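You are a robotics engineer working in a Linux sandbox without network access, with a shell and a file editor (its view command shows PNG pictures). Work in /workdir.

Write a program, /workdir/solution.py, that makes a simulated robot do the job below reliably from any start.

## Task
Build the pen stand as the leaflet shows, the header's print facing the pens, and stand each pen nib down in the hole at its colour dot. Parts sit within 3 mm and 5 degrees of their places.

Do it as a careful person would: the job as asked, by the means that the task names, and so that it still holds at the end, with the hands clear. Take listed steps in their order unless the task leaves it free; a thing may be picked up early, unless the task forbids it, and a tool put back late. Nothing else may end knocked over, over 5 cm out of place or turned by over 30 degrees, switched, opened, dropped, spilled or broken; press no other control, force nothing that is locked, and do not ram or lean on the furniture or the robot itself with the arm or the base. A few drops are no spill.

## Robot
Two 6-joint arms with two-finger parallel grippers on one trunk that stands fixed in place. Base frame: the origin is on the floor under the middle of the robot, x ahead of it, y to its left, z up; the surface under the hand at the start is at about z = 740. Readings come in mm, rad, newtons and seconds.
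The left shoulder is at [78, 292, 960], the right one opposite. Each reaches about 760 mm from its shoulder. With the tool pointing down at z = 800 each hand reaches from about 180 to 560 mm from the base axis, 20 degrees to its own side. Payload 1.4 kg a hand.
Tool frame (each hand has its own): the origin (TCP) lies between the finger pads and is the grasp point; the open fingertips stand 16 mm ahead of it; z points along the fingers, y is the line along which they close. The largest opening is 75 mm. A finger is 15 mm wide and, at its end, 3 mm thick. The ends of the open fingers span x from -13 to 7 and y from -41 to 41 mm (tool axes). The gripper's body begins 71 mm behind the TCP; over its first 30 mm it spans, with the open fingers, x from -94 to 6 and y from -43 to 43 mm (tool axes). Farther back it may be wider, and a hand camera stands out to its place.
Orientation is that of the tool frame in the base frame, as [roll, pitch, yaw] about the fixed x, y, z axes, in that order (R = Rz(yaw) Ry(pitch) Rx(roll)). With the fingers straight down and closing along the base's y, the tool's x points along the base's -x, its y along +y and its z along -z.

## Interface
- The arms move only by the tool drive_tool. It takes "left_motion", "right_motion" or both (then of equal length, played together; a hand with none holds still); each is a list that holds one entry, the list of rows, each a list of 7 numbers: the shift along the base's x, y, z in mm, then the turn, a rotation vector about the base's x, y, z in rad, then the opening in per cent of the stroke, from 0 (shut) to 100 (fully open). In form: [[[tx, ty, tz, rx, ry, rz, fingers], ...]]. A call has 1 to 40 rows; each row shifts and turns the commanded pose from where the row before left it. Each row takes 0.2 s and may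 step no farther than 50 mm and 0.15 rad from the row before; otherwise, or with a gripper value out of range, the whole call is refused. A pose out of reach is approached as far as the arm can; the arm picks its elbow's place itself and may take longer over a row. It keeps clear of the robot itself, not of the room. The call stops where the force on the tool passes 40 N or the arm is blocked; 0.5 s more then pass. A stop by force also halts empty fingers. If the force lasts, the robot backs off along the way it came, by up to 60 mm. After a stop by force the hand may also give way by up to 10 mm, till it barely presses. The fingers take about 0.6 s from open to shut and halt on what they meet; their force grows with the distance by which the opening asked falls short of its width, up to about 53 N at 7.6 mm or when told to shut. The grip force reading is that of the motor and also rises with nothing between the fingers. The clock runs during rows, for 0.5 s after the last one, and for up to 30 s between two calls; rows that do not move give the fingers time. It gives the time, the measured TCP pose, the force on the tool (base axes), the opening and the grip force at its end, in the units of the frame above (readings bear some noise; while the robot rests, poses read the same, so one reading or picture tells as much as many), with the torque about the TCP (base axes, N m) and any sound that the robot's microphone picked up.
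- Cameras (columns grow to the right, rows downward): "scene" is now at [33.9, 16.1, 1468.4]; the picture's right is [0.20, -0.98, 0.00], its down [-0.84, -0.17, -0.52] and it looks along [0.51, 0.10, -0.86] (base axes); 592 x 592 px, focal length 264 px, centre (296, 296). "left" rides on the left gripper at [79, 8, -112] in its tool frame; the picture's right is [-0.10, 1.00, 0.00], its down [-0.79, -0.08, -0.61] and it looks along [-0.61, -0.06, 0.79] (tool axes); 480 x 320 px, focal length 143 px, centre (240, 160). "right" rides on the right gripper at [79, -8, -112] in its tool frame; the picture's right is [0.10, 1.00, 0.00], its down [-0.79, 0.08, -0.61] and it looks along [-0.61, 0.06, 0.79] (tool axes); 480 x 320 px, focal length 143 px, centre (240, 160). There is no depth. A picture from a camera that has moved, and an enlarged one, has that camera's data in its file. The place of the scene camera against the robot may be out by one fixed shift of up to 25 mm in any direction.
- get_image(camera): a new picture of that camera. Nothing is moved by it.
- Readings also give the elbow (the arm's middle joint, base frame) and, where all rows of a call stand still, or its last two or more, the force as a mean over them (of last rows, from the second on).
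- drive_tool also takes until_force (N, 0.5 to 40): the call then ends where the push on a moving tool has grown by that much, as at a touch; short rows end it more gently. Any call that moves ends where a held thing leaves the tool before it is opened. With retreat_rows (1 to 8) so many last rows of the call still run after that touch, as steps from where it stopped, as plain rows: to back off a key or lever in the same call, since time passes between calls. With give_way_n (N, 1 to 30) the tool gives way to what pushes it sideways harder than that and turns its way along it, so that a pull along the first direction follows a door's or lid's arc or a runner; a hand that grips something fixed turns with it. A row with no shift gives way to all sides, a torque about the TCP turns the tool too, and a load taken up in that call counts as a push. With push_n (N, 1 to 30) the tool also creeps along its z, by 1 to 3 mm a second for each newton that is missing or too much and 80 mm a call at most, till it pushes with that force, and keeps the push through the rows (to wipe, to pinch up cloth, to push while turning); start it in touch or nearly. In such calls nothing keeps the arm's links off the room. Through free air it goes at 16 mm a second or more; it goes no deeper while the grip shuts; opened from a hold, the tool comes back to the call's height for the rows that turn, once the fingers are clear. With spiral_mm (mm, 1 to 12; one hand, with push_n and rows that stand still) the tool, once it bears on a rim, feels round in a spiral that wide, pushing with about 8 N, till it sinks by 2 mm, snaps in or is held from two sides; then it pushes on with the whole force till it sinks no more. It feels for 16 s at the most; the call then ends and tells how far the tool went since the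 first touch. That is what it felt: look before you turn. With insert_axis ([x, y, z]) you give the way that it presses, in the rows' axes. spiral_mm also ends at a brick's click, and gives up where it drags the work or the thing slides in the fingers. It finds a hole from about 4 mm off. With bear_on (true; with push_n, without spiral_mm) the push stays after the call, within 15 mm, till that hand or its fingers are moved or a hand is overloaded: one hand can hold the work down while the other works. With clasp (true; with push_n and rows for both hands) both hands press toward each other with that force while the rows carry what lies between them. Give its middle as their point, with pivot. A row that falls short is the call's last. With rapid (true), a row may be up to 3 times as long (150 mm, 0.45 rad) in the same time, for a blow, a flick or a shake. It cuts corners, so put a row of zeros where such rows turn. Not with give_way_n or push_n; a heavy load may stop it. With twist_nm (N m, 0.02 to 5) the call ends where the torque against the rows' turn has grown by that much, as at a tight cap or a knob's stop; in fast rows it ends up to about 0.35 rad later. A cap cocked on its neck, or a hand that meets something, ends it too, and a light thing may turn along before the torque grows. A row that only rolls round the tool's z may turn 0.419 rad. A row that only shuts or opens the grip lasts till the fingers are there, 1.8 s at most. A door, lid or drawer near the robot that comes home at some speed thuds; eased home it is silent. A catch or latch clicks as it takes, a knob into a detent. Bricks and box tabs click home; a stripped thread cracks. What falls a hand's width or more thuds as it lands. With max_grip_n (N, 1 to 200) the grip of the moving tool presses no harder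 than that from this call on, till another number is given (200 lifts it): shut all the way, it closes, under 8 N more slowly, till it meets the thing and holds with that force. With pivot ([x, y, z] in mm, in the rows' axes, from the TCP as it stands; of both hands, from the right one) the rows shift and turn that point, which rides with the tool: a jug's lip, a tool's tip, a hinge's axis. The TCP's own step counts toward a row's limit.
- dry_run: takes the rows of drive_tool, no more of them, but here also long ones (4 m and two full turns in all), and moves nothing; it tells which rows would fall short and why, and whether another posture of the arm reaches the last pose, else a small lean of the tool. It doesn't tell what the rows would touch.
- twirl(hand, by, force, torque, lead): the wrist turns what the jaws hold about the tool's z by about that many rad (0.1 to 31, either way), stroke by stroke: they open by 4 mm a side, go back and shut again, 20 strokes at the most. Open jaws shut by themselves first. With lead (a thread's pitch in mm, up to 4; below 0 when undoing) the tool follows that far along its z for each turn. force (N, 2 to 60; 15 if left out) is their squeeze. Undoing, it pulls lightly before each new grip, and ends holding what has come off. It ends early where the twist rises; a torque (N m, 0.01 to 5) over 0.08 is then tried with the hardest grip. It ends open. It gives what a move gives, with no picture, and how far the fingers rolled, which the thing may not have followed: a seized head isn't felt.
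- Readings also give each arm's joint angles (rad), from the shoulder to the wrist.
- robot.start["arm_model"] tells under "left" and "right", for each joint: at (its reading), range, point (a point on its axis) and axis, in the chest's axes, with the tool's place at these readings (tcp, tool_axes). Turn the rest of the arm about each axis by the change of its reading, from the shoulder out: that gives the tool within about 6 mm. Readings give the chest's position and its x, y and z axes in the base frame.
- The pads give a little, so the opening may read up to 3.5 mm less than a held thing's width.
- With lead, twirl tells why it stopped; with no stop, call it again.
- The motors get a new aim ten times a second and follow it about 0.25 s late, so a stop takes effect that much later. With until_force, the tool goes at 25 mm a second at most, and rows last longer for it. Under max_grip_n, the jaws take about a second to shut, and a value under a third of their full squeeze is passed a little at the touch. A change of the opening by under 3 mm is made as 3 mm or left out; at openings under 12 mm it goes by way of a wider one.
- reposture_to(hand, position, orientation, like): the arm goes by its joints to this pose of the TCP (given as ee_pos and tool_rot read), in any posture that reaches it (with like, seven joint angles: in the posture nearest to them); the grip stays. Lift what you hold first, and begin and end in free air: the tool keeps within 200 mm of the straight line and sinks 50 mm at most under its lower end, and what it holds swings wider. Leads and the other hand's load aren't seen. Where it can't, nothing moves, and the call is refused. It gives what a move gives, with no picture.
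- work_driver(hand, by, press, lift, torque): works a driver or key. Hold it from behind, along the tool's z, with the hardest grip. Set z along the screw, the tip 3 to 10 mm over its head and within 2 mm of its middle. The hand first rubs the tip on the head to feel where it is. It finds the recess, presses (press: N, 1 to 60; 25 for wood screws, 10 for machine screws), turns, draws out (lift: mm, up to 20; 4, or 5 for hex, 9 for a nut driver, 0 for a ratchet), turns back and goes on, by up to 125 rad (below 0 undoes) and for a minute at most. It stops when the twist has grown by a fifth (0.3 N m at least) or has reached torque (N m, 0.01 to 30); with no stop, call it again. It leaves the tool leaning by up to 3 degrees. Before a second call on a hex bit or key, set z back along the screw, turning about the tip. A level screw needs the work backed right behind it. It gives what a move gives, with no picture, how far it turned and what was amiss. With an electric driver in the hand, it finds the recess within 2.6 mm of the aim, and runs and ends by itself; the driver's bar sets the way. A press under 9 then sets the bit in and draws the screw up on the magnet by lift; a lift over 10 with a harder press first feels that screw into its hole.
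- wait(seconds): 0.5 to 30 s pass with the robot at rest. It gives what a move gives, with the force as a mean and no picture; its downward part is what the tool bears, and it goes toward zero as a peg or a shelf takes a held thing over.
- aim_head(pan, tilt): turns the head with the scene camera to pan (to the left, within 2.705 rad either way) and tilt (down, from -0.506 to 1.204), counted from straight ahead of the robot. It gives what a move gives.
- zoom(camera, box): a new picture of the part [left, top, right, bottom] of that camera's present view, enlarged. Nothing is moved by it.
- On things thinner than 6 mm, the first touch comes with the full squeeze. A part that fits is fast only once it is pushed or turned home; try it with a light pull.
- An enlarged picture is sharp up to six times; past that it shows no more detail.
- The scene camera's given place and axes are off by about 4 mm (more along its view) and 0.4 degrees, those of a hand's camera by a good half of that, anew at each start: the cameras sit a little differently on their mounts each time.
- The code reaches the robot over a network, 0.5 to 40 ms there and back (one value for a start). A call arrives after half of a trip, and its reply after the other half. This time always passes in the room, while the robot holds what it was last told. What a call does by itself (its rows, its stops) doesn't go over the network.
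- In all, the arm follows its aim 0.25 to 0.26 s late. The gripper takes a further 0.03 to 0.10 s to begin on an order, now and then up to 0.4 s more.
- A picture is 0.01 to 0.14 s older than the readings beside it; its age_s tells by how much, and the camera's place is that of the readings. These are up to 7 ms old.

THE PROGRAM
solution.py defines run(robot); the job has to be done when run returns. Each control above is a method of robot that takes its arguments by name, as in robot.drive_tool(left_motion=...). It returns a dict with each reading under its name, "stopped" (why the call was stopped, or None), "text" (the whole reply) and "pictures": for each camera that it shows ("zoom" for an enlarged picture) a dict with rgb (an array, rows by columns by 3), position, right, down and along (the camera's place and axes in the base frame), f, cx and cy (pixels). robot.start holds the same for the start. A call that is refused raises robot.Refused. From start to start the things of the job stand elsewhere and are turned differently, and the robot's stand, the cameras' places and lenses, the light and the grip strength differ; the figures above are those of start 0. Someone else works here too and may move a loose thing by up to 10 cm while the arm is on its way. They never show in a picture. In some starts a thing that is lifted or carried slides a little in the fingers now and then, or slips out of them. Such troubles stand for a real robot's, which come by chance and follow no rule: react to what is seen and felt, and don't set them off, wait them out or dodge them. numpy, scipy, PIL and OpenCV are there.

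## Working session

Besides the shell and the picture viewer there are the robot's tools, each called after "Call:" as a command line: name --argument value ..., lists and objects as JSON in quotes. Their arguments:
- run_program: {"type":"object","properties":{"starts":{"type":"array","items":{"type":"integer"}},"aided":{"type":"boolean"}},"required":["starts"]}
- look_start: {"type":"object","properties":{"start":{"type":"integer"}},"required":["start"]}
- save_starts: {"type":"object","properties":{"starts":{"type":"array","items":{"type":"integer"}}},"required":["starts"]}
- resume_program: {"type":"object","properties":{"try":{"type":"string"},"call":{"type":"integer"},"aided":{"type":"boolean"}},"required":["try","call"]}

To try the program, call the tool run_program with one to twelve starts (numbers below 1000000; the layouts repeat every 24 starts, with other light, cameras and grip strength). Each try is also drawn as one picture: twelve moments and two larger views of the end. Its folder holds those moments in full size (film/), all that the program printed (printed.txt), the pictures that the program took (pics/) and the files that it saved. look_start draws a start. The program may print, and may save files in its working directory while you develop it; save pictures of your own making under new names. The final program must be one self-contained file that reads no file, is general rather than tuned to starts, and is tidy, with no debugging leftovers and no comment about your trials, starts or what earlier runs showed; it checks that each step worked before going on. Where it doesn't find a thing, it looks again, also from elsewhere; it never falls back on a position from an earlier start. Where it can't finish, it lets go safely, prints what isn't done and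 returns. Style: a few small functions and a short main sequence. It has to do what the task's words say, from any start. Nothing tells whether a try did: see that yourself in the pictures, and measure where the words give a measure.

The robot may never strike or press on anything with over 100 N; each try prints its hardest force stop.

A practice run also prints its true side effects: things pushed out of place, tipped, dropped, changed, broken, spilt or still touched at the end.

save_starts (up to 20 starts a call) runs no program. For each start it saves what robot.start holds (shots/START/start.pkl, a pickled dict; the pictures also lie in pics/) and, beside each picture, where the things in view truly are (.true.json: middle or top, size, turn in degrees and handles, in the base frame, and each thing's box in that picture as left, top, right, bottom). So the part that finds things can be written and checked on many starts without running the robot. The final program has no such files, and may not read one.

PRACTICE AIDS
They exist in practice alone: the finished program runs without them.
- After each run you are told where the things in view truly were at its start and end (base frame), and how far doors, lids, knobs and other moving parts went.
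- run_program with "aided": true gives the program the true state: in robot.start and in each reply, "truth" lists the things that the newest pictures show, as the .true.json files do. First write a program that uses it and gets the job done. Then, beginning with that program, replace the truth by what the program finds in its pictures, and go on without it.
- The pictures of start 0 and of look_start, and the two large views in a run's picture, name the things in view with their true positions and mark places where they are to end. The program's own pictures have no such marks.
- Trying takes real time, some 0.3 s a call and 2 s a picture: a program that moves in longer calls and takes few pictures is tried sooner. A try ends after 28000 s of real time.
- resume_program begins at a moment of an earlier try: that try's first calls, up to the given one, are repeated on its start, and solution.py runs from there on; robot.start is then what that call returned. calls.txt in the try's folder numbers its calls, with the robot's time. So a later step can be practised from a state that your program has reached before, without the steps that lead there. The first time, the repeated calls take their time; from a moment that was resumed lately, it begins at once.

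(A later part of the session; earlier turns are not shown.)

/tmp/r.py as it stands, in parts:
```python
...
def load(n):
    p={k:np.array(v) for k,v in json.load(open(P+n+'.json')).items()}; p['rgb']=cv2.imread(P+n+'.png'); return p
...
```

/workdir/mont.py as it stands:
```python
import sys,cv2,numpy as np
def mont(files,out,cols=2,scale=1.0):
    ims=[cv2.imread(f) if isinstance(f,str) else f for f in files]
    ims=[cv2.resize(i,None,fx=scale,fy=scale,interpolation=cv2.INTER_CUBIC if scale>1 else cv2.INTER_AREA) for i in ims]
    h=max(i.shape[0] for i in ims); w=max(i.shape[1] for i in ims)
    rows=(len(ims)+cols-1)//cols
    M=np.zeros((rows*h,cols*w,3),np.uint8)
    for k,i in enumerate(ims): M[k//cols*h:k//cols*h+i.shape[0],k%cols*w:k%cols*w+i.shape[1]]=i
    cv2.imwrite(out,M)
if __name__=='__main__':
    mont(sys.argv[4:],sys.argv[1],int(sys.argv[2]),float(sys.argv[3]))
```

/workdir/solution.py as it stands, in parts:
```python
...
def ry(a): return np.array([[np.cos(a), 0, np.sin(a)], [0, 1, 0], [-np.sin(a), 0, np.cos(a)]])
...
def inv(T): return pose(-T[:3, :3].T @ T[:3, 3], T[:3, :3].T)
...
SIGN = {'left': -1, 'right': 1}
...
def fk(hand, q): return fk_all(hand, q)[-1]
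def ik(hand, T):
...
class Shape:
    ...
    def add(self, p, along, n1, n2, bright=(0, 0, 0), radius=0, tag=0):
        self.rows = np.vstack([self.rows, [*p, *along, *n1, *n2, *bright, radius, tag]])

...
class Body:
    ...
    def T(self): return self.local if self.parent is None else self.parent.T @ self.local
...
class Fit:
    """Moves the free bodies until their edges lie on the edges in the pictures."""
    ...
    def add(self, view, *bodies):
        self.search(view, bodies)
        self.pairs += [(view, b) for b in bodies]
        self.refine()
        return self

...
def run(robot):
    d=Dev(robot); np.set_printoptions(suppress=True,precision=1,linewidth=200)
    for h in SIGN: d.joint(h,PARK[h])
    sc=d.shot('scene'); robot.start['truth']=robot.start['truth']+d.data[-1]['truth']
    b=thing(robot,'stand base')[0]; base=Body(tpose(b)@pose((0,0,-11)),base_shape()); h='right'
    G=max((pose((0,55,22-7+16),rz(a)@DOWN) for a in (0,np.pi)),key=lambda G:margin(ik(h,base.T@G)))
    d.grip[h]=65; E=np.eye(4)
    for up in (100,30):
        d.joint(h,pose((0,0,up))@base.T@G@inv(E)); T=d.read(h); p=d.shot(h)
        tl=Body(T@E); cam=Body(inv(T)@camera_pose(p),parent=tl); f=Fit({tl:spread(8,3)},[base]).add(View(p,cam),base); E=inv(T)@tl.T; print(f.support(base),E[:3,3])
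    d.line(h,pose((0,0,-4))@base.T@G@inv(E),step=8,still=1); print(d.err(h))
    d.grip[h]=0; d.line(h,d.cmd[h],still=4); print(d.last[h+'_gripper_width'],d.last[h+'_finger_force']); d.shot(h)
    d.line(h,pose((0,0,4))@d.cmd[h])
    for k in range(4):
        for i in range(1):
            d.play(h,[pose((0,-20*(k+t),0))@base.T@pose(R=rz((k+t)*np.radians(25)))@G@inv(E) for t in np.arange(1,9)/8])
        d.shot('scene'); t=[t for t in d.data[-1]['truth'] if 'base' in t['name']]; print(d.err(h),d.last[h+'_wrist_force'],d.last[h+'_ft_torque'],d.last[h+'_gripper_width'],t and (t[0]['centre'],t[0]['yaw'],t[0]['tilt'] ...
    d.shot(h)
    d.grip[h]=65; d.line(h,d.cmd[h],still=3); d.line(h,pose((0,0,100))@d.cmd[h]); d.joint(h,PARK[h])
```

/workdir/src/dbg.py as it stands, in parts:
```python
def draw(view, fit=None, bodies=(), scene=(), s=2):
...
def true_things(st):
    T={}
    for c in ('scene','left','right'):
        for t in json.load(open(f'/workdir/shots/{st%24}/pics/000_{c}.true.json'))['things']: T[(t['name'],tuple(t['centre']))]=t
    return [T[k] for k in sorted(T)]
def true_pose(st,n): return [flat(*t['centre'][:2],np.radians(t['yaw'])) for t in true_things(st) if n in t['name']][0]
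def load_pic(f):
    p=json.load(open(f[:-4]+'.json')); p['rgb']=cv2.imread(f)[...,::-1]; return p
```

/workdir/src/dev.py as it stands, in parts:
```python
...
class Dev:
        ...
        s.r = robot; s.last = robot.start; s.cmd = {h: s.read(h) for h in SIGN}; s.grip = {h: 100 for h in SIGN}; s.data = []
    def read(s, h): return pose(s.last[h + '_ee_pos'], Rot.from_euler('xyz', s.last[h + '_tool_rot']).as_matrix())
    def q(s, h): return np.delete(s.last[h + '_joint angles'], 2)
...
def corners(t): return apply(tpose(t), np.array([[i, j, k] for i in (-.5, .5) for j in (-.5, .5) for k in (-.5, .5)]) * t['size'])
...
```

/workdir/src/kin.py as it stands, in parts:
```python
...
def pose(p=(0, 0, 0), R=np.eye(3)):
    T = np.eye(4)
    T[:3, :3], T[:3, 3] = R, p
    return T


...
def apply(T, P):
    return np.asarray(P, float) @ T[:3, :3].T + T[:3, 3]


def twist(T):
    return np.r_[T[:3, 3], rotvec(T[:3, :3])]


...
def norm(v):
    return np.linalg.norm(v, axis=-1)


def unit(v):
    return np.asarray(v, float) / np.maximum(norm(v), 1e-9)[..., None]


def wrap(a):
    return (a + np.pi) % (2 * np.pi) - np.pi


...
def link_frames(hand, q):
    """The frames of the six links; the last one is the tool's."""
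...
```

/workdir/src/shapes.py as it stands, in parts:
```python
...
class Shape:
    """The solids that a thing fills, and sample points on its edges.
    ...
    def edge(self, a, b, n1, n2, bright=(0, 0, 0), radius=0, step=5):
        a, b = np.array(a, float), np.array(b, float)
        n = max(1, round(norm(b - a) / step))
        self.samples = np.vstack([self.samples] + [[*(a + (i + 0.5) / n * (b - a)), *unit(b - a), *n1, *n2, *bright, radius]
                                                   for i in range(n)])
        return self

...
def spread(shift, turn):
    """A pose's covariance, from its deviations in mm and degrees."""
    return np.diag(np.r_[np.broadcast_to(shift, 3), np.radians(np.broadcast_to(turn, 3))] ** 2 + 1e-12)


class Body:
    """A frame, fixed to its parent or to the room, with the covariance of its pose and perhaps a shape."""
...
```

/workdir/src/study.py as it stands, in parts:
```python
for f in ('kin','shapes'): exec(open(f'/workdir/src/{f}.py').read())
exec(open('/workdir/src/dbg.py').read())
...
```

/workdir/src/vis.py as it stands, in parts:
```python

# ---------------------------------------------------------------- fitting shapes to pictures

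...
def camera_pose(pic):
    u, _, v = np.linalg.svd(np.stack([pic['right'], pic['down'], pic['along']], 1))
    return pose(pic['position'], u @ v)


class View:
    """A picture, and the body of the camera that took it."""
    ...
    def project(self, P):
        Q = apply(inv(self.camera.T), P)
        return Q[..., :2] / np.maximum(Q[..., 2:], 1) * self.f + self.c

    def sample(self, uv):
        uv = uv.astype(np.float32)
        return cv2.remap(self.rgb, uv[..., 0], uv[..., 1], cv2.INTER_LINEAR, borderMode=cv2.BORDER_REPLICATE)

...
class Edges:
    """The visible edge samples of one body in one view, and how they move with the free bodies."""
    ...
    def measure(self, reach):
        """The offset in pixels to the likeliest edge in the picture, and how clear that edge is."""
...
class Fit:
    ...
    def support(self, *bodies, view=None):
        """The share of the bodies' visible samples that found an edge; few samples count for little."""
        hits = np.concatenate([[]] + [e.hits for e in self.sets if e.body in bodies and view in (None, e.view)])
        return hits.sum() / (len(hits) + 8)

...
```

View /tmp/m.png

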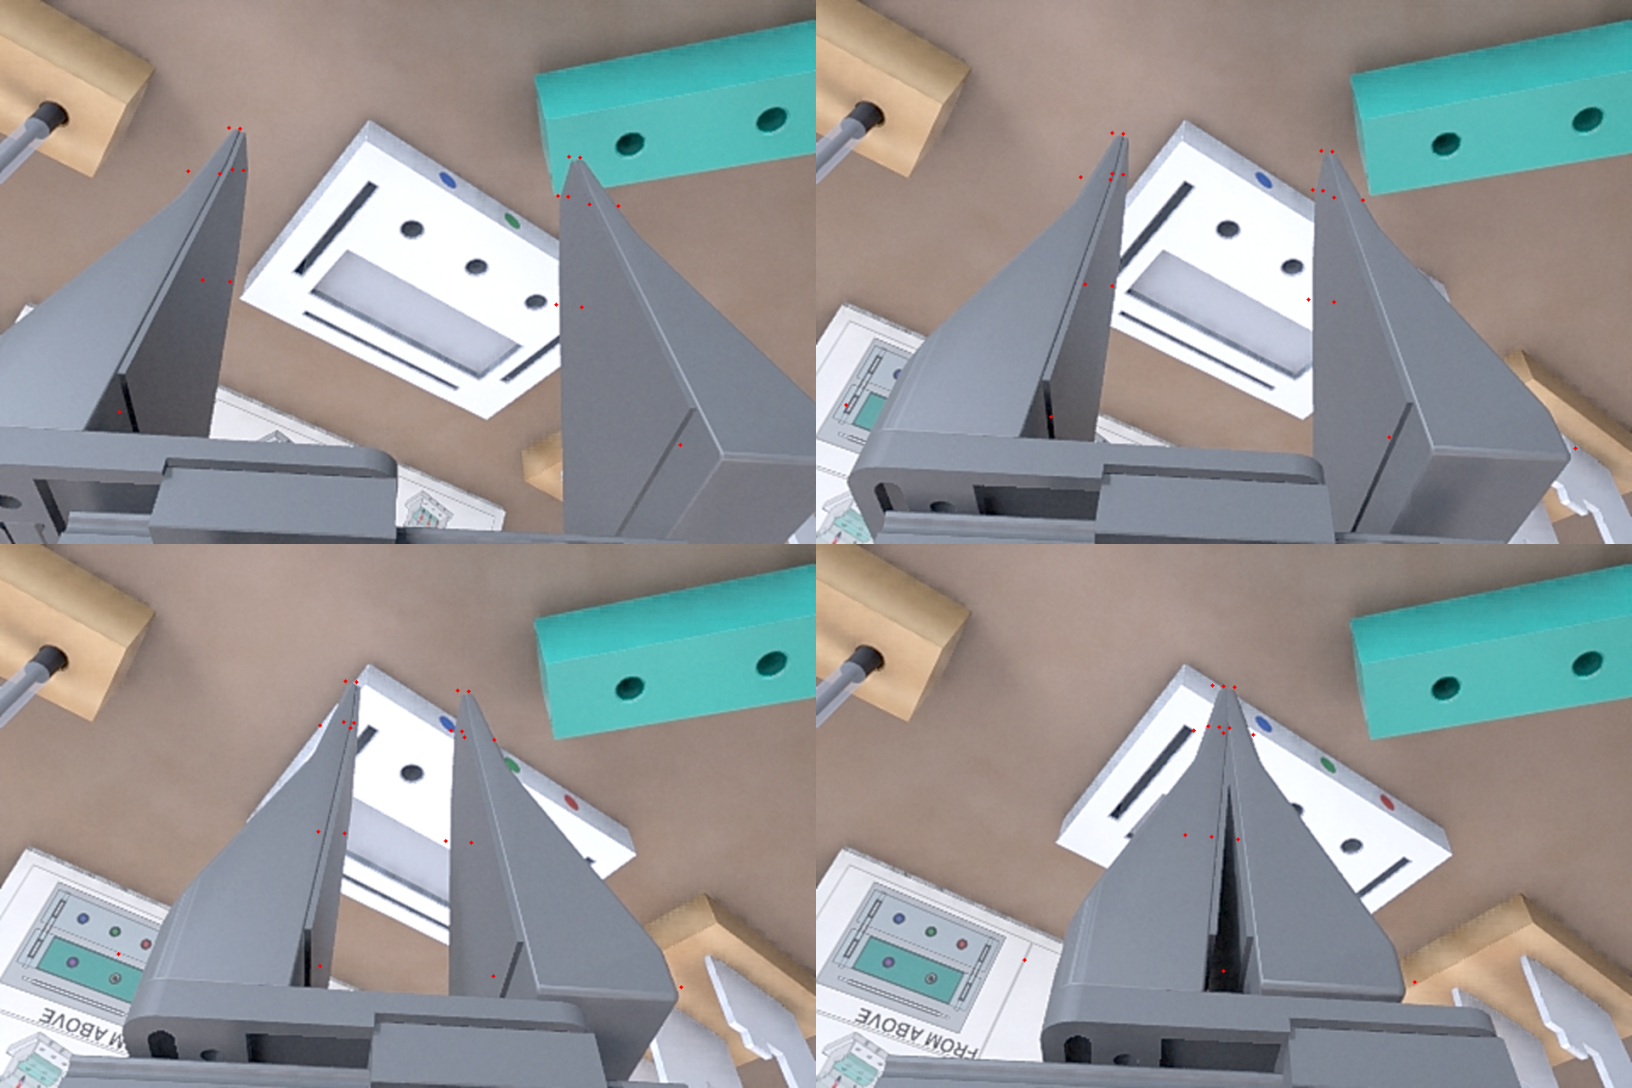

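```bash
cd /workdir && cat > /tmp/t4.py <<'E'
for f in ('kin','shapes','vis','dbg'): exec(open(f'/workdir/src/{f}.py').read())
exec(open('mont.py').read().split("if __name__")[0])
from scipy.optimize import least_squares
cams=[]
def rd(s,h): return pose(s[h+'_ee_pos'],Rot.from_euler('xyz',s[h+'_tool_rot']).as_matrix())
for st in range(24):
    s=pickle.load(open(f'shots/{st}/start.pkl','rb'))
    for h in SIGN: cams.append([(s['pictures'][h],inv(rd(s,h))@camera_pose(s['pictures'][h]),s[h+'_gripper_width'])])
D=pickle.load(open('runs/009_start22/data.pkl','rb'))
cams.append([(d['pic'],inv(rd(d['state'],'right'))@camera_pose(d['pic']),d['state']['right_gripper_width']) for d in D if d['tag']=='finger'][:3])
ZS=[(-48,-16),(-4,13),(-30,-6),(0,12)]
th=np.array([[6,21,6,8.5],[6,4.5,5,2],[-42,0,-23,0],[-18,0,-8,0]],float)
def lines(th,k): return [(np.array([a,k*b,z0]),np.array([c,k*d,z1])) for (a,b,c,d),(z0,z1) in zip(th,ZS)]
def shp(th,k,i=None):
    s=Shape()
    for j,(a,b) in enumerate(lines(th,k)):
        if i in(None,j): s.edge(a,b,X,-Z,step=2.5)
    return s
sh=np.zeros((len(cams),3))
for it in range(4):
    obs=[];ims=[]
    for ci,c in enumerate(cams):
        cam=Body(pose(sh[ci])@c[0][1],doubt=spread(2.5,.1)); F=Fit([cam],[]); vs=[]
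        for pic,M,w in c:
            v=View(pic,cam); vs.append(v); F.add(v,*[Body(pose((0,k*w/2,0)),shp(th,k)) for k in(-1,1)])
        for v,(pic,M,w) in zip(vs,c):
            for k in(-1,1):
                for i in range(4):
                    e=Edges(v,Body(pose((0,k*w/2,0)),shp(th,k,i))); d,cl=e.measure(2 if v.f<200 else 4)
                    uv=(e.uv+d[:,None]*e.normal)[cl>.5]; ray=unit(np.c_[(uv-v.c)/v.f,np.ones(len(uv))])@c[0][1][:3,:3].T
                    obs+=[(ci,k,i,w,*r,*c[0][1][:3,3],v.f**.5/12) for r in ray]
        sh[ci]=cam.local[:3,3]-c[0][1][:3,3]
        if ci in(48,): ims+=[draw(v,F,s=1.6) for v in vs[:2]]
    O=np.array(obs); ci,k,i=O[:,:3].T.astype(int)
    def res(x):
        t=x[:16].reshape(4,4); s=x[16:].reshape(-1,3); zz=np.array(ZS)
        a=np.c_[t[i,0],k*(t[i,1]+O[:,3]/2),zz[i,0]]; b=np.c_[t[i,2],k*(t[i,3]+O[:,3]/2),zz[i,1]]; e=O[:,7:10]+s[ci]
        return np.r_[(unit(np.cross(a-e,b-e))*O[:,4:7]).sum(1)*143*O[:,10]/.4,s.ravel()/2.5*.7,t[2:,[1,3]].ravel()/1]
    r=least_squares(res,np.r_[th.ravel(),sh.ravel()],loss='soft_l1',max_nfev=12); th=r.x[:16].reshape(4,4); sh=r.x[16:].reshape(-1,3)
    print(th.round(1).tolist(),np.median(np.abs(r.fun))*.4,sh.mean(0),sh.std(0))
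print(sh[[44,45,48,0,1,32,33,28,29]])
mont(ims,'/tmp/m.png',2,1)
E
time python3 /tmp/t4.py
```

```text
[[7.3, 20.7, 6.8, 7.9], [6.4, 5.4, 6.8, 2.0], [-43.2, 1.6, -21.7, 0.2], [-16.7, -0.0, -5.2, -0.2]] 0.11509956145863627 [-0.11 -0.3   0.09] [2.04 1.11 2.71]
[[7.1, 21.0, 6.8, 7.8], [6.0, 5.8, 6.3, 2.5], [-43.6, 1.7, -21.9, 0.3], [-17.3, 0.0, -5.7, -0.1]] 0.1108017918605424 [-0.11 -0.28  0.1 ] [2.07 1.12 2.79]
[[7.1, 20.9, 6.8, 7.8], [6.1, 5.7, 6.1, 2.6], [-43.6, 1.7, -21.9, 0.3], [-17.3, 0.0, -5.5, -0.1]] 0.11189671261892922 [-0.11 -0.28  0.1 ] [2.06 1.12 2.8 ]
[[7.1, 20.9, 6.8, 7.8], [6.2, 5.7, 6.1, 2.7], [-43.6, 1.7, -21.9, 0.3], [-17.3, 0.0, -5.5, -0.1]] 0.11102838510451324 [-0.11 -0.28  0.1 ] [2.06 1.12 2.79]
[[-5.23  0.43  2.34]
 [ 1.76 -0.79 -2.95]
 [ 2.01 -1.01 -3.61]
 [ 2.82  0.08 -3.08]
 [-2.92 -0.8   4.82]
 [-0.64 -1.44 -1.32]
 [-0.17 -1.61  1.79]
 [ 2.3  -0.13 -0.98]
 [ 2.19 -1.14 -2.89]]
real	0m12.713s
user	0m24.745s
sys	0m0.224s
```

View /tmp/m.png

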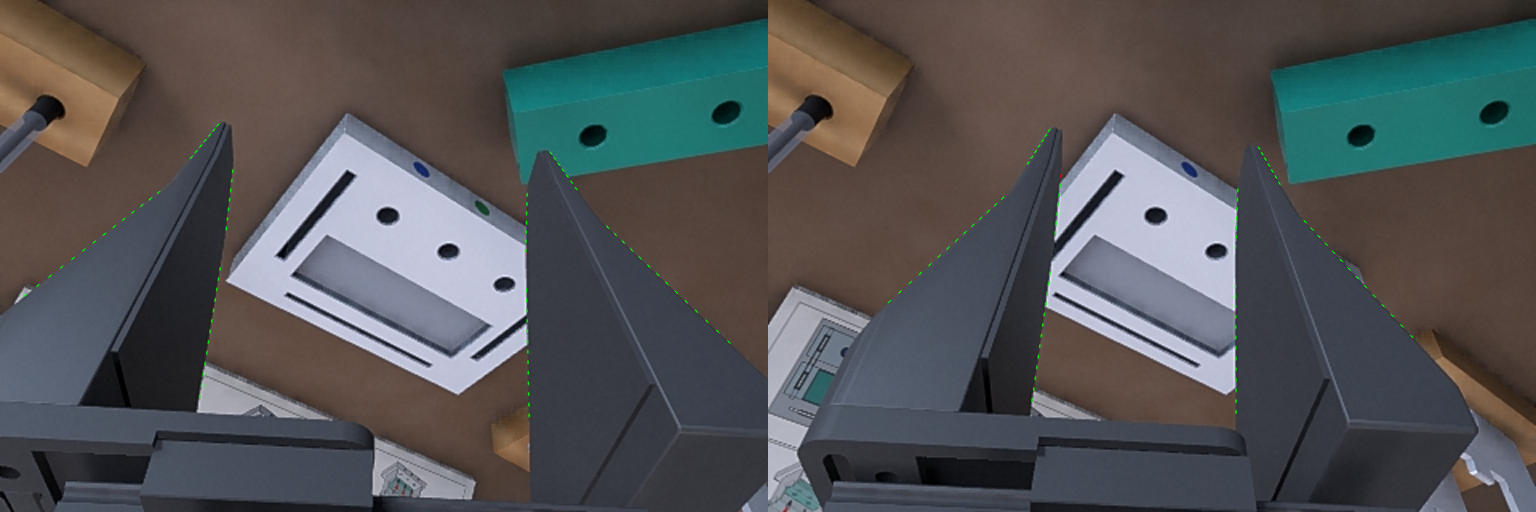

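```bash
cd /workdir && cp src/shapes.py src/shapes_old.py && cat > src/shapes.py <<'E'


# ---------------------------------------------------------------- shapes

def directions(vectors):
    """Eight unit vectors that hold each of the given directions once at least."""
    vectors = unit(vectors)
    first = ~np.tril(np.abs(vectors @ vectors.T) > 0.999, -1).any(1)
    return np.resize(vectors[first], (8, 3))


class Solid:
    """The convex hull of up to sixteen points."""

    def __init__(self, points):
        points = np.array(points, float)
        hull = ConvexHull(points)
        self.corners, self.faces = np.resize(points, (16, 3)), np.unique(hull.equations.round(5), axis=0)
        self.spots = points[hull.simplices].mean(1)
        self.centre = (points.min(0) + points.max(0)) / 2
        self.radius = norm(points - self.centre).max()
        normals = self.faces[:, :3]
        on = np.abs(points @ normals.T + self.faces[:, 3]) < 0.01
        i, j = np.nonzero(np.triu(on.astype(int) @ on.T > 1, 1))
        self.axes = np.vstack([directions(normals), directions(points[i] - points[j])])


def box(xs, ys, zs):
    return Solid([(x, y, z) for x in xs for y in ys for z in zs])


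def rod(x, y, r, zs):
    return Solid([(x + r * np.cos(a), y + r * np.sin(a), z) for a in np.arange(8) * np.pi / 4 for z in zs])


def rect(x, y, w, h, z):
    return [(x + i * w / 2, y + j * h / 2, z) for i, j in ((-1, -1), (1, -1), (1, 1), (-1, 1))]


class Shape:
    """The solids that a thing fills, and sample points on its edges.

    A sample holds its place, the edge's direction, the normals of the two faces that meet there,
    the direction to the brighter side if that is known, and a radius if it is the outline of a rod.
    """

    def __init__(self, *solids):
        self.samples = np.zeros((0, 16))
        self.fill(*solids)

    def fill(self, *solids):
        self.solids = solids
        self.corners, self.axes = np.stack([s.corners for s in solids]), np.stack([s.axes for s in solids])
        return self

    def at(self, T):
        """The corners and axes of the solids in a pose."""
        return np.concatenate([apply(T, self.corners), self.axes @ T[:3, :3].T], 1)

    def edge(self, a, b, n1, n2, bright=(0, 0, 0), radius=0, step=5):
        a, b = np.array(a, float), np.array(b, float)
        n = max(1, round(norm(b - a) / step))
        rows = [[*(a + (i + 0.5) / n * (b - a)), *unit(b - a), *n1, *n2, *bright, radius] for i in range(n)]
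        self.samples = np.vstack([self.samples, rows])
        return self

    def prism(self, loop, normal, depth, bright=0, step=5):
        """A flat outline, anticlockwise about its normal, drawn out by depth against that normal."""
        top = np.array(loop, float)
        ahead, down = np.roll(top, -1, 0), -depth * normal
        outs = unit(np.cross(ahead - top, normal))
        for a, b, out, before in zip(top, ahead, outs, np.roll(outs, 1, 0)):
            self.edge(a, b, normal, out, -out * bright, step=step)
            self.edge(a + down, b + down, -normal, out, step=step)
            self.edge(a, a + down, out, before, step=step)
        return self

    def opening(self, loop, bright=1, step=5):
        """The chamfered rim of an opening in a top face. It shows sharply only from the side that hides its wall."""
        loop = np.array(loop, float)
        for a, b in zip(loop, np.roll(loop, -1, 0)):
            out = unit(np.cross(b - a, Z))
            self.edge(a, b, unit(out + 0.2 * Z), unit(out + 0.2 * Z), out * bright, step=step)
        return self

    def bore(self, x, y, z, r, bright=1):
        return self.opening([(x + r * np.cos(a), y + r * np.sin(a), z) for a in np.arange(16) * np.pi / 8], bright)


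def gap(A, B, far=40.0):
    """A close lower bound, up to far, on the distance between two sets of placed solids."""
    a, b = A[:, :16], B[:, :16]
    i, j = np.nonzero(np.maximum(a.min(1)[:, None] - b.max(1), b.min(1) - a.max(1)[:, None]).max(2) < far)
    if not len(i):
        return far
    across = np.cross(A[i, 24:, None], B[j, None, 24:]).reshape(len(i), -1, 3)
    axes = unit(np.concatenate([A[i, 16:24], B[j, 16:24], across + 1e-7], 1)).transpose(0, 2, 1)
    a, b = a[i] @ axes, b[j] @ axes
    return min(far, np.maximum(a.min(1) - b.max(1), b.min(1) - a.max(1)).max(1).min())


FRONT_HOLES, BACK_HOLES, SPARE_HOLES = (-46, 0, 46), (-30, 30), (-84, -42, 0, 42, 84)


def slab(w, d, h, bright=0):
    return Shape(box((-w / 2, w / 2), (-d / 2, d / 2), (0, h))).prism(rect(0, 0, w, d, h), Z, h, bright)


def base_shape():
    s = slab(196, 140, 22, bright=1)
    for opening in ((-80, -10, 7.6, 82.6), (80, -10, 7.6, 82.6), (0, 56, 122.6, 5.6), (0, 18, 134.6, 44.6)):
        s.opening(rect(*opening, 22))
    for x in FRONT_HOLES:
        s.bore(x, -38, 22, 7.1)
    return s.fill(box((-98, 98), (-70, 70), (0, 14)), box((-98, 98), (-70, -3.5), (14, 22)), box((-98, 98), (39.5, 70), (14, 22)),
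                  box((-98, -66.5), (-4, 40), (14, 22)), box((66.5, 98), (-4, 40), (14, 22)))


def panel_shape():
    outline = [(-40, 0), (40, 0), (40, 15), (54, 15), (54, 107), (39, 107), (39, 117), (17, 117), (17, 107), (2, 107),
               (2, 65), (-17, 65), (-17, 75), (-39, 75), (-39, 65), (-52, 65), (-52, 15), (-40, 15)]
    fields = (((-40, 40), (0, 15)), ((-52, 54), (15, 65)), ((2, 54), (65, 107)), ((17, 39), (107, 117)), ((-39, -17), (65, 75)))
    return Shape(*(box((-2.5, 2.5), *f) for f in fields)).prism([(2.5, y, z) for y, z in outline], X, 5, step=4)


def header_shape():
    outline = [(-60, 0), (60, 0), (60, 15), (75, 15), (75, 240), (-75, 240), (-75, 15), (-60, 15)]
    s = Shape(box((-60, 60), (-1.5, 1.5), (0, 15)), box((-75, 75), (-1.5, 1.5), (15, 240)))
    return s.prism([(x, -1.5, z) for x, z in outline], -Y, 3).edge((-75, -1.5, 185), (75, -1.5, 185), -Y, -Y, -Z)


def block_shape():
    s = slab(132, 42, 46)
    for x in BACK_HOLES:
        s.bore(x, 0, 46, 7.1)
    return s


def plate_shape(holes):
    s = slab(184, 46, 6)
    for x in (-80, 80):
        s.opening(rect(x, 0, 5.6, 22.6, 5), bright=0, step=3)
    for x in holes:
        s.bore(x, 0, 5, 6.1, bright=0)
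    return s


def pen_shape():
    s = Shape(rod(0, 0, 5.5, (0, 148)))
    for side in (-1, 1):
        s.edge((0, 0, 14), (0, 0, 146), Z, Z, radius=5.5 * side, step=4)
    return s


def rest_shape():
    s = Shape(box((-66, -54), (-75, 75), (0, 14)), box((54, 66), (-75, 75), (0, 14)), box((-54, 54), (-8, 8), (0, 7)))
    return s.prism(rect(-60, 0, 12, 150, 14), Z, 14, 1).prism(rect(60, 0, 12, 150, 14), Z, 14, 1)


def finger_shape(side):
    def part(*outline):
        return Solid([(x, side * y, z) for x, z, thick in outline for y in (0, thick)])
    s = Shape(part((-5, 16, 2.5), (6, 16, 2.5), (7, -8, 6), (-27, -8, 6)), part((7, -8, 6), (-27, -8, 6), (7, -60, 26), (-70, -60, 26)),
              part((-50, -36, 17), (-95, -60, 27), (-95, -72, 27), (7, -72, 27), (7, -60, 27)))
    for line in (((7.1, 20.9, -48), (6.8, 7.8, -16)), ((6.2, 5.7, -4), (6.1, 2.7, 13)),
                 ((-43.6, 1.7, -30), (-21.9, 0.3, -6)), ((-17.3, 0, 0), (-5.5, 0, 12))):
        s.edge(*np.multiply(line, (1, side, 1)), X, -Z, step=2.5)
    return s


def palm_shape(side):
    lens = Solid(apply(pose((88, 8 * side, -119), ry(-0.657)), box((-12, 12), (-12, 12), (-12, 10)).corners[:8]))
    return Shape(box((-95, 6), (-45, 45), (-92, -63)), rod(-44, 0, 33, (-196, -92)), box((-95, -70), (-16, 16), (-112, -92)),
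                 box((-15, 80), (4 * side - 7, 4 * side + 7), (-128, -117)), lens)


LINKS = {1: Shape(box((-38, 38), (-40, 40), (-35, 295))),
         2: Shape(box((-95, -25), (-36, 36), (20, 275)), box((-60, 35), (-36, 36), (-35, 60))),
         3: Shape(Solid([(x, y, z) for y in (-34, 34) for x, z in ((32, -25), (-25, -32), (-105, 45), (-105, 105), (-30, 105))]))}


def spread(shift, turn):
    """A pose's covariance, from its deviations in mm and degrees."""
    return np.diag(np.r_[np.broadcast_to(shift, 3), np.radians(np.broadcast_to(turn, 3))] ** 2 + 1e-12)


class Body:
    """A frame, fixed to its parent or to the room, with the covariance of its pose and perhaps a shape."""

    def __init__(self, local, shape=None, parent=None, name='', doubt=spread(0, 0)):
        self.local, self.shape, self.parent, self.name, self.doubt = local, shape, parent, name, doubt

    @property
    def T(self):
        return self.local if self.parent is None else self.parent.T @ self.local

    def chain(self):
        return [self] + (self.parent.chain() if self.parent else [])

    def attach(self, parent):
        self.local, self.parent = inv(parent.T) @ self.T if parent else self.T, parent

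    def loosen(self, shift, turn):
        self.doubt = self.doubt + spread(shift, turn)

    def root(self):
        return np.linalg.cholesky(self.doubt)

    def learn(self, z, cov):
        self.doubt = self.root() @ cov @ self.root().T + spread(0.05, 0.02)


def solids_of(bodies):
    return np.concatenate([b.shape.at(b.T) for b in bodies])
E
cat > /tmp/t5.py <<'E'
for f in ('kin','shapes','vis','dbg'): exec(open(f'/workdir/src/{f}.py').read())
from scipy.optimize import least_squares
def rd(s,h): return pose(s[h+'_ee_pos'],Rot.from_euler('xyz',s[h+'_tool_rot']).as_matrix())
for st in range(24):
    t=true_things(st); R=[x for x in t if 'slotted' in x['name']][0]['yaw']; S=[x for x in t if 'plate rest' in x['name']][0]
    print(st,[ (round(wrap(np.radians(x['yaw']-R))*57.3)) for x in t if 'header' in x['name'] or 'panel' in x['name']],end='; ')
print()
for st in (0,22,16,14):
    D=pickle.load(open(f'runs/008_start{st}/data.pkl','rb'))
    B=true_pose(st,'stand base')
    s0=pickle.load(open(f'shots/{st}/start.pkl','rb'))
    for h in SIGN:
        tool=Body(np.eye(4)); cam=Body(inv(rd(s0,h))@camera_pose(s0['pictures'][h]),parent=tool,doubt=spread((2.5,1.5,3),.1))
        fing=[Body(pose((0,k*37.45,0)),finger_shape(k),tool) for k in(-1,1)]
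        Fit([cam],[]).add(View(s0['pictures'][h],cam),*fing)
        base=Body(B,base_shape()); Q=[];M=[]
        for d in D:
            if d['cam']!=h: continue
            T=rd(d['state'],h); tool.local=T; tool.doubt=spread(8,3); F=Fit([tool],[base]+fing).add(View(d['pic'],cam),base)
            if F.support(base)>.8: Q.append(ik(h,T)); M.append(tool.local)
        def model(q,x):
            fr=link_frames(h,q); r=lambda T:np.hypot(*(T[:2,3]-fr[0][:2,3])); w=r(fr[4])
            d=x[:6].copy()
            if len(x)>9: d[1]+=x[9]*(w-350)/350; d[2]+=x[10]*(w-r(fr[2])*np.sign(q[1])-220)/220
            return pose(x[6:9])@fk(h,q+d)
        for n in (9,11):
            def res(x): return np.r_[np.concatenate([twist(inv(model(q,x))@m)*[1,1,1,200,200,200] for q,m in zip(Q,M)]),x[6:9]/1]
            r=least_squares(res,np.zeros(n),loss='soft_l1',x_scale=[.01]*6+[1]*3+[.01]*(n-9)); e=r.fun[:-3].reshape(-1,6)
            print(st,h,len(Q),np.degrees(r.x[:6]),r.x[6:9],np.degrees(r.x[9:]),'rms',e.std(0))
        print('    tool offset',np.mean([m[:3,3]-fk(h,q)[:3,3] for q,m in zip(Q,M)],0),np.std([m[:3,3]-fk(h,q)[:3,3] for q,m in zip(Q,M)],0))
E
time python3 /tmp/t5.py
```

```text
0 [0, 90, -90]; 1 [0, 90, -90]; 2 [0, 90, -90]; 3 [0, 90, -90]; 4 [0, 90, -90]; 5 [0, 90, -90]; 6 [0, 90, -90]; 7 [0, 90, -90]; 8 [0, 90, -90]; 9 [0, 90, -90]; 10 [0, 90, -90]; 11 [0, 90, -90]; 12 [0, 90, -90]; 13 [0, 90, -90]; 14 [0, 90, -90]; 15 [0, 90, -90]; 16 [0, 90, -90]; 17 [0, 90, -90]; 18 [0, 90, -90]; 19 [0, 90, -90]; 20 [0, 90, -90]; 21 [0, 90, -90]; 22 [0, 90, -90]; 23 [0, 90, -90]; 
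0 left 34 [ 0.28 -0.2   1.16  1.62  0.29 -3.08] [11.89  0.4  -1.8 ] [] rms [0.64 0.83 1.1  0.88 0.89 0.77]
0 left 34 [ 0.3   0.09  1.07  1.49  0.3  -3.05] [11.4   1.   -0.84] [-0.57 -0.1 ] rms [0.65 0.85 1.06 0.85 0.81 0.76]
    tool offset [ 3.55  8.49 -3.64] [3.02 2.7  1.42]
0 right 34 [ 0.62  0.29  0.59 -1.34  3.19  0.21] [-4.53  3.24  0.09] [] rms [0.67 0.93 1.41 0.63 0.58 0.88]
0 right 34 [ 0.64 -0.23  1.02 -1.43  3.2   0.24] [-3.79  3.93 -0.53] [ 0.76 -0.32] rms [0.71 0.87 1.35 0.59 0.58 0.89]
    tool offset [-0.04  3.14 -3.04] [1.2  1.09 1.65]
22 left 33 [ 0.93  0.14  0.46  3.77  2.35 -3.46] [17.3  -1.03 -1.51] [] rms [0.94 0.94 0.74 0.89 0.89 0.58]
22 left 33 [ 0.93  0.18  0.45  3.74  2.35 -3.46] [17.26 -0.96 -1.31] [-0.06  0.11] rms [0.95 0.94 0.75 0.89 0.89 0.58]
    tool offset [ 4.98 10.37 -0.98] [5.5  3.18 4.16]
22 right 34 [ 0.63  0.07  1.23 -1.29  2.31 -0.94] [-0.38  2.02  0.53] [] rms [0.83 0.75 1.62 0.88 0.78 0.86]
22 right 34 [ 0.62 -0.25  1.56 -1.22  2.33 -0.94] [-0.32  2.44 -0.04] [ 0.81 -1.7 ] rms [0.76 0.83 1.54 0.89 0.69 0.85]
    tool offset [ 0.58  0.55 -3.43] [1.11 1.28 1.62]
16 left 34 [-0.56  0.29  0.02 -1.9  -1.46  0.34] [-8.16  1.87 -0.09] [] rms [1.2  1.2  1.9  0.85 0.89 0.85]
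16 left 34 [-0.56  0.17  0.16 -1.94 -1.45  0.34] [-7.98  1.69 -0.18] [ 0.14 -0.24] rms [1.21 1.22 1.86 0.85 0.89 0.87]
    tool offset [-3.18 -2.37 -2.77] [1.53 1.65 4.11]
16 right 34 [-0.24 -0.16  1.29 -0.93  0.23  0.87] [0.7  0.19 0.16] [] rms [1.2  0.72 1.05 0.99 0.61 0.98]
16 right 34 [-0.23 -0.35  1.45 -0.88  0.22  0.88] [ 1.22  0.52 -0.32] [ 0.35 -0.4 ] rms [1.18 0.66 1.03 1.04 0.62 1.02]
    tool offset [-0.65 -3.54 -4.16] [1.35 1.75 0.93]
14 left 30 [-1.01  0.25  0.69  4.15 -1.87 -3.27] [18.11  0.62 -2.38] [] rms [1.48 1.15 1.78 0.97 0.78 0.51]
14 left 30 [-0.98 -0.25  0.78  4.32 -1.87 -3.25] [18.72  0.29 -3.92] [ 0.84 -0.01] rms [1.41 1.12 1.75 0.82 0.76 0.53]
    tool offset [ 7.72 18.09 -7.21] [5.4  3.06 2.75]
14 right 34 [ 0.14 -0.14  0.64 -1.14  0.55 -1.14] [-1.31  1.    0.2 ] [] rms [0.76 0.72 0.92 0.71 0.58 0.62]
14 right 34 [ 0.14 -0.19  0.67 -1.15  0.55 -1.13] [-1.14  1.09  0.17] [0.1  0.22] rms [0.75 0.69 0.93 0.7  0.61 0.63]
    tool offset [ 0.52  1.07 -1.36] [1.02 1.02 0.83]
real	0m22.206s
user	0m36.324s
sys	0m0.452s
```

```bash
cd /workdir && cat > /tmp/t6.py <<'E'
for f in ('kin','shapes','vis','dbg'): exec(open(f'/workdir/src/{f}.py').read())
exec(open('mont.py').read().split("if __name__")[0])
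a=load_pic('runs/008_start0/pics/003_scene.png'); b=load_pic('shots/0/pics/000_right.png')
def ray(p,u,v): return np.array(p['position']),unit(camera_pose(p)[:3,:3]@[(u-p['cx'])/p['f'],(v-p['cy'])/p['f'],1])
def tri(*R):
    A=sum(np.eye(3)-np.outer(d,d) for _,d in R); P=np.linalg.solve(A,sum((np.eye(3)-np.outer(d,d))@o for o,d in R)); return P,[norm(np.cross(P-o,d)) for o,d in R]
print(tri(ray(a,528,432),ray(b,259,19)))
v=View(a,Body(camera_pose(a))); im=draw(v,s=1.5)
for P in ([(130,-640,740),(130,640,740),(680,640,740),(680,-640,740)],):
    cv2.polylines(im,[((v.project(np.array(P))+.5)*1.5).astype(np.int32)],True,(0,255,0))
cv2.imwrite('/tmp/m.png',im)
E
python3 /tmp/t6.py
```

```text
(array([ 167.12, -424.61,  881.28]), [np.float64(4.429098752811067), np.float64(4.42909875281111)])
```

View /tmp/m.png

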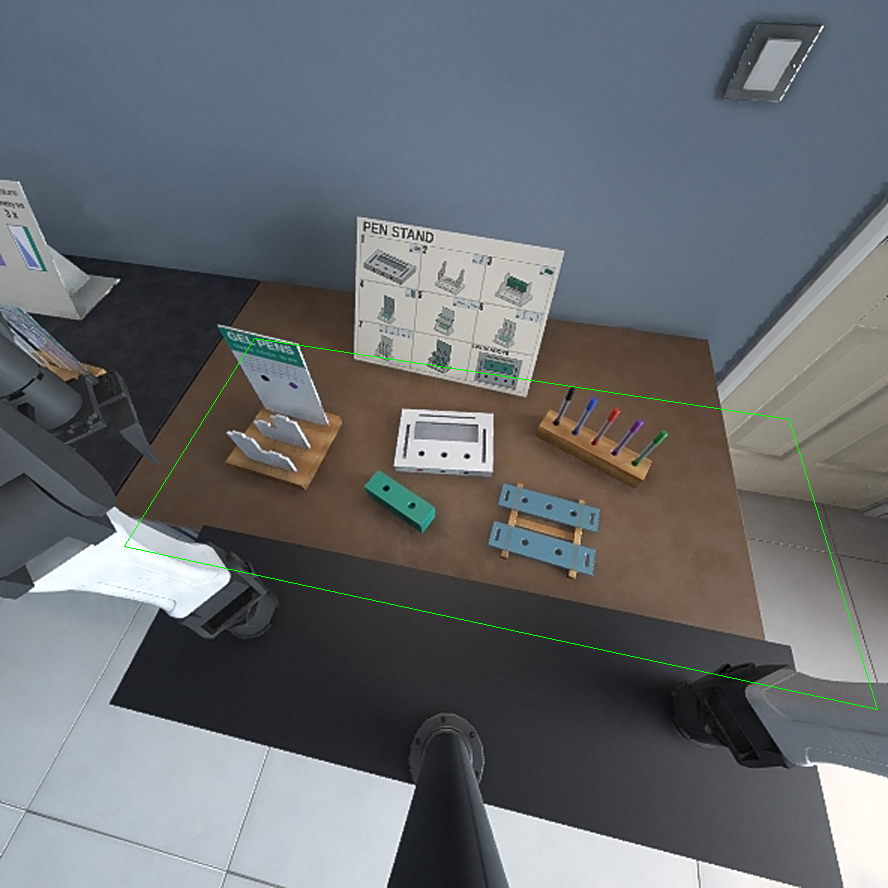

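```bash
cd /workdir && cat > /tmp/t7.py <<'E'
exec(open('/tmp/t6.py').read().split("print(tri")[0])
def onz(p,u,v,z=740):
    o,d=ray(p,u,v); return o+d*(z-o[2])/d[2]
bl,br=onz(a,355/1.5,359/1.5),onz(a,527/1.5,396/1.5); print(bl,br,norm(bl-br))
for z in (940,960,980,1000): print(onz(a,358/1.5,217/1.5,z),onz(a,565/1.5,251/1.5,z),norm(onz(a,358/1.5,217/1.5,z)-onz(a,565/1.5,251/1.5,z)))
ims=[]
for st in range(24):
    p=load_pic(f'/workdir/shots/{st}/pics/000_scene.png'); v=View(p,Body(camera_pose(p)))
    g=np.stack(np.meshgrid(np.arange(600,-600,-3),np.arange(900,400,-3)),-1); P=np.dstack([g[...,1],g[...,0],np.full(g.shape[:2],740)])
    im=v.sample(v.project(P))[...,::-1].astype(np.uint8).copy()
    for x in (600,650,700): cv2.line(im,(0,(900-x)//3),(400,(900-x)//3),(0,255,0),1) if x!=650 else cv2.line(im,(0,(900-x)//3),(20,(900-x)//3),(0,255,0),1)
    cv2.putText(im,str(st),(5,15),0,.5,(0,255,255)); ims.append(im)
mont(ims,'/tmp/m.png',4,1)
E
python3 /tmp/t7.py
```

```text
[661.68 366.05 740.  ] [629.97 -60.37 740.  ] 427.5994061286395
[925.08 403.85 940.  ] [886.62 -85.02 940.  ] 490.3780510724525
[891.35 389.18 960.  ] [854.34 -81.19 960.  ] 471.8171861567655
[857.62 374.5  980.  ] [822.07 -77.36 980.  ] 453.25632124107835
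[ 823.89  359.82 1000.  ] [ 789.79  -73.53 1000.  ] 434.6954563253913
```

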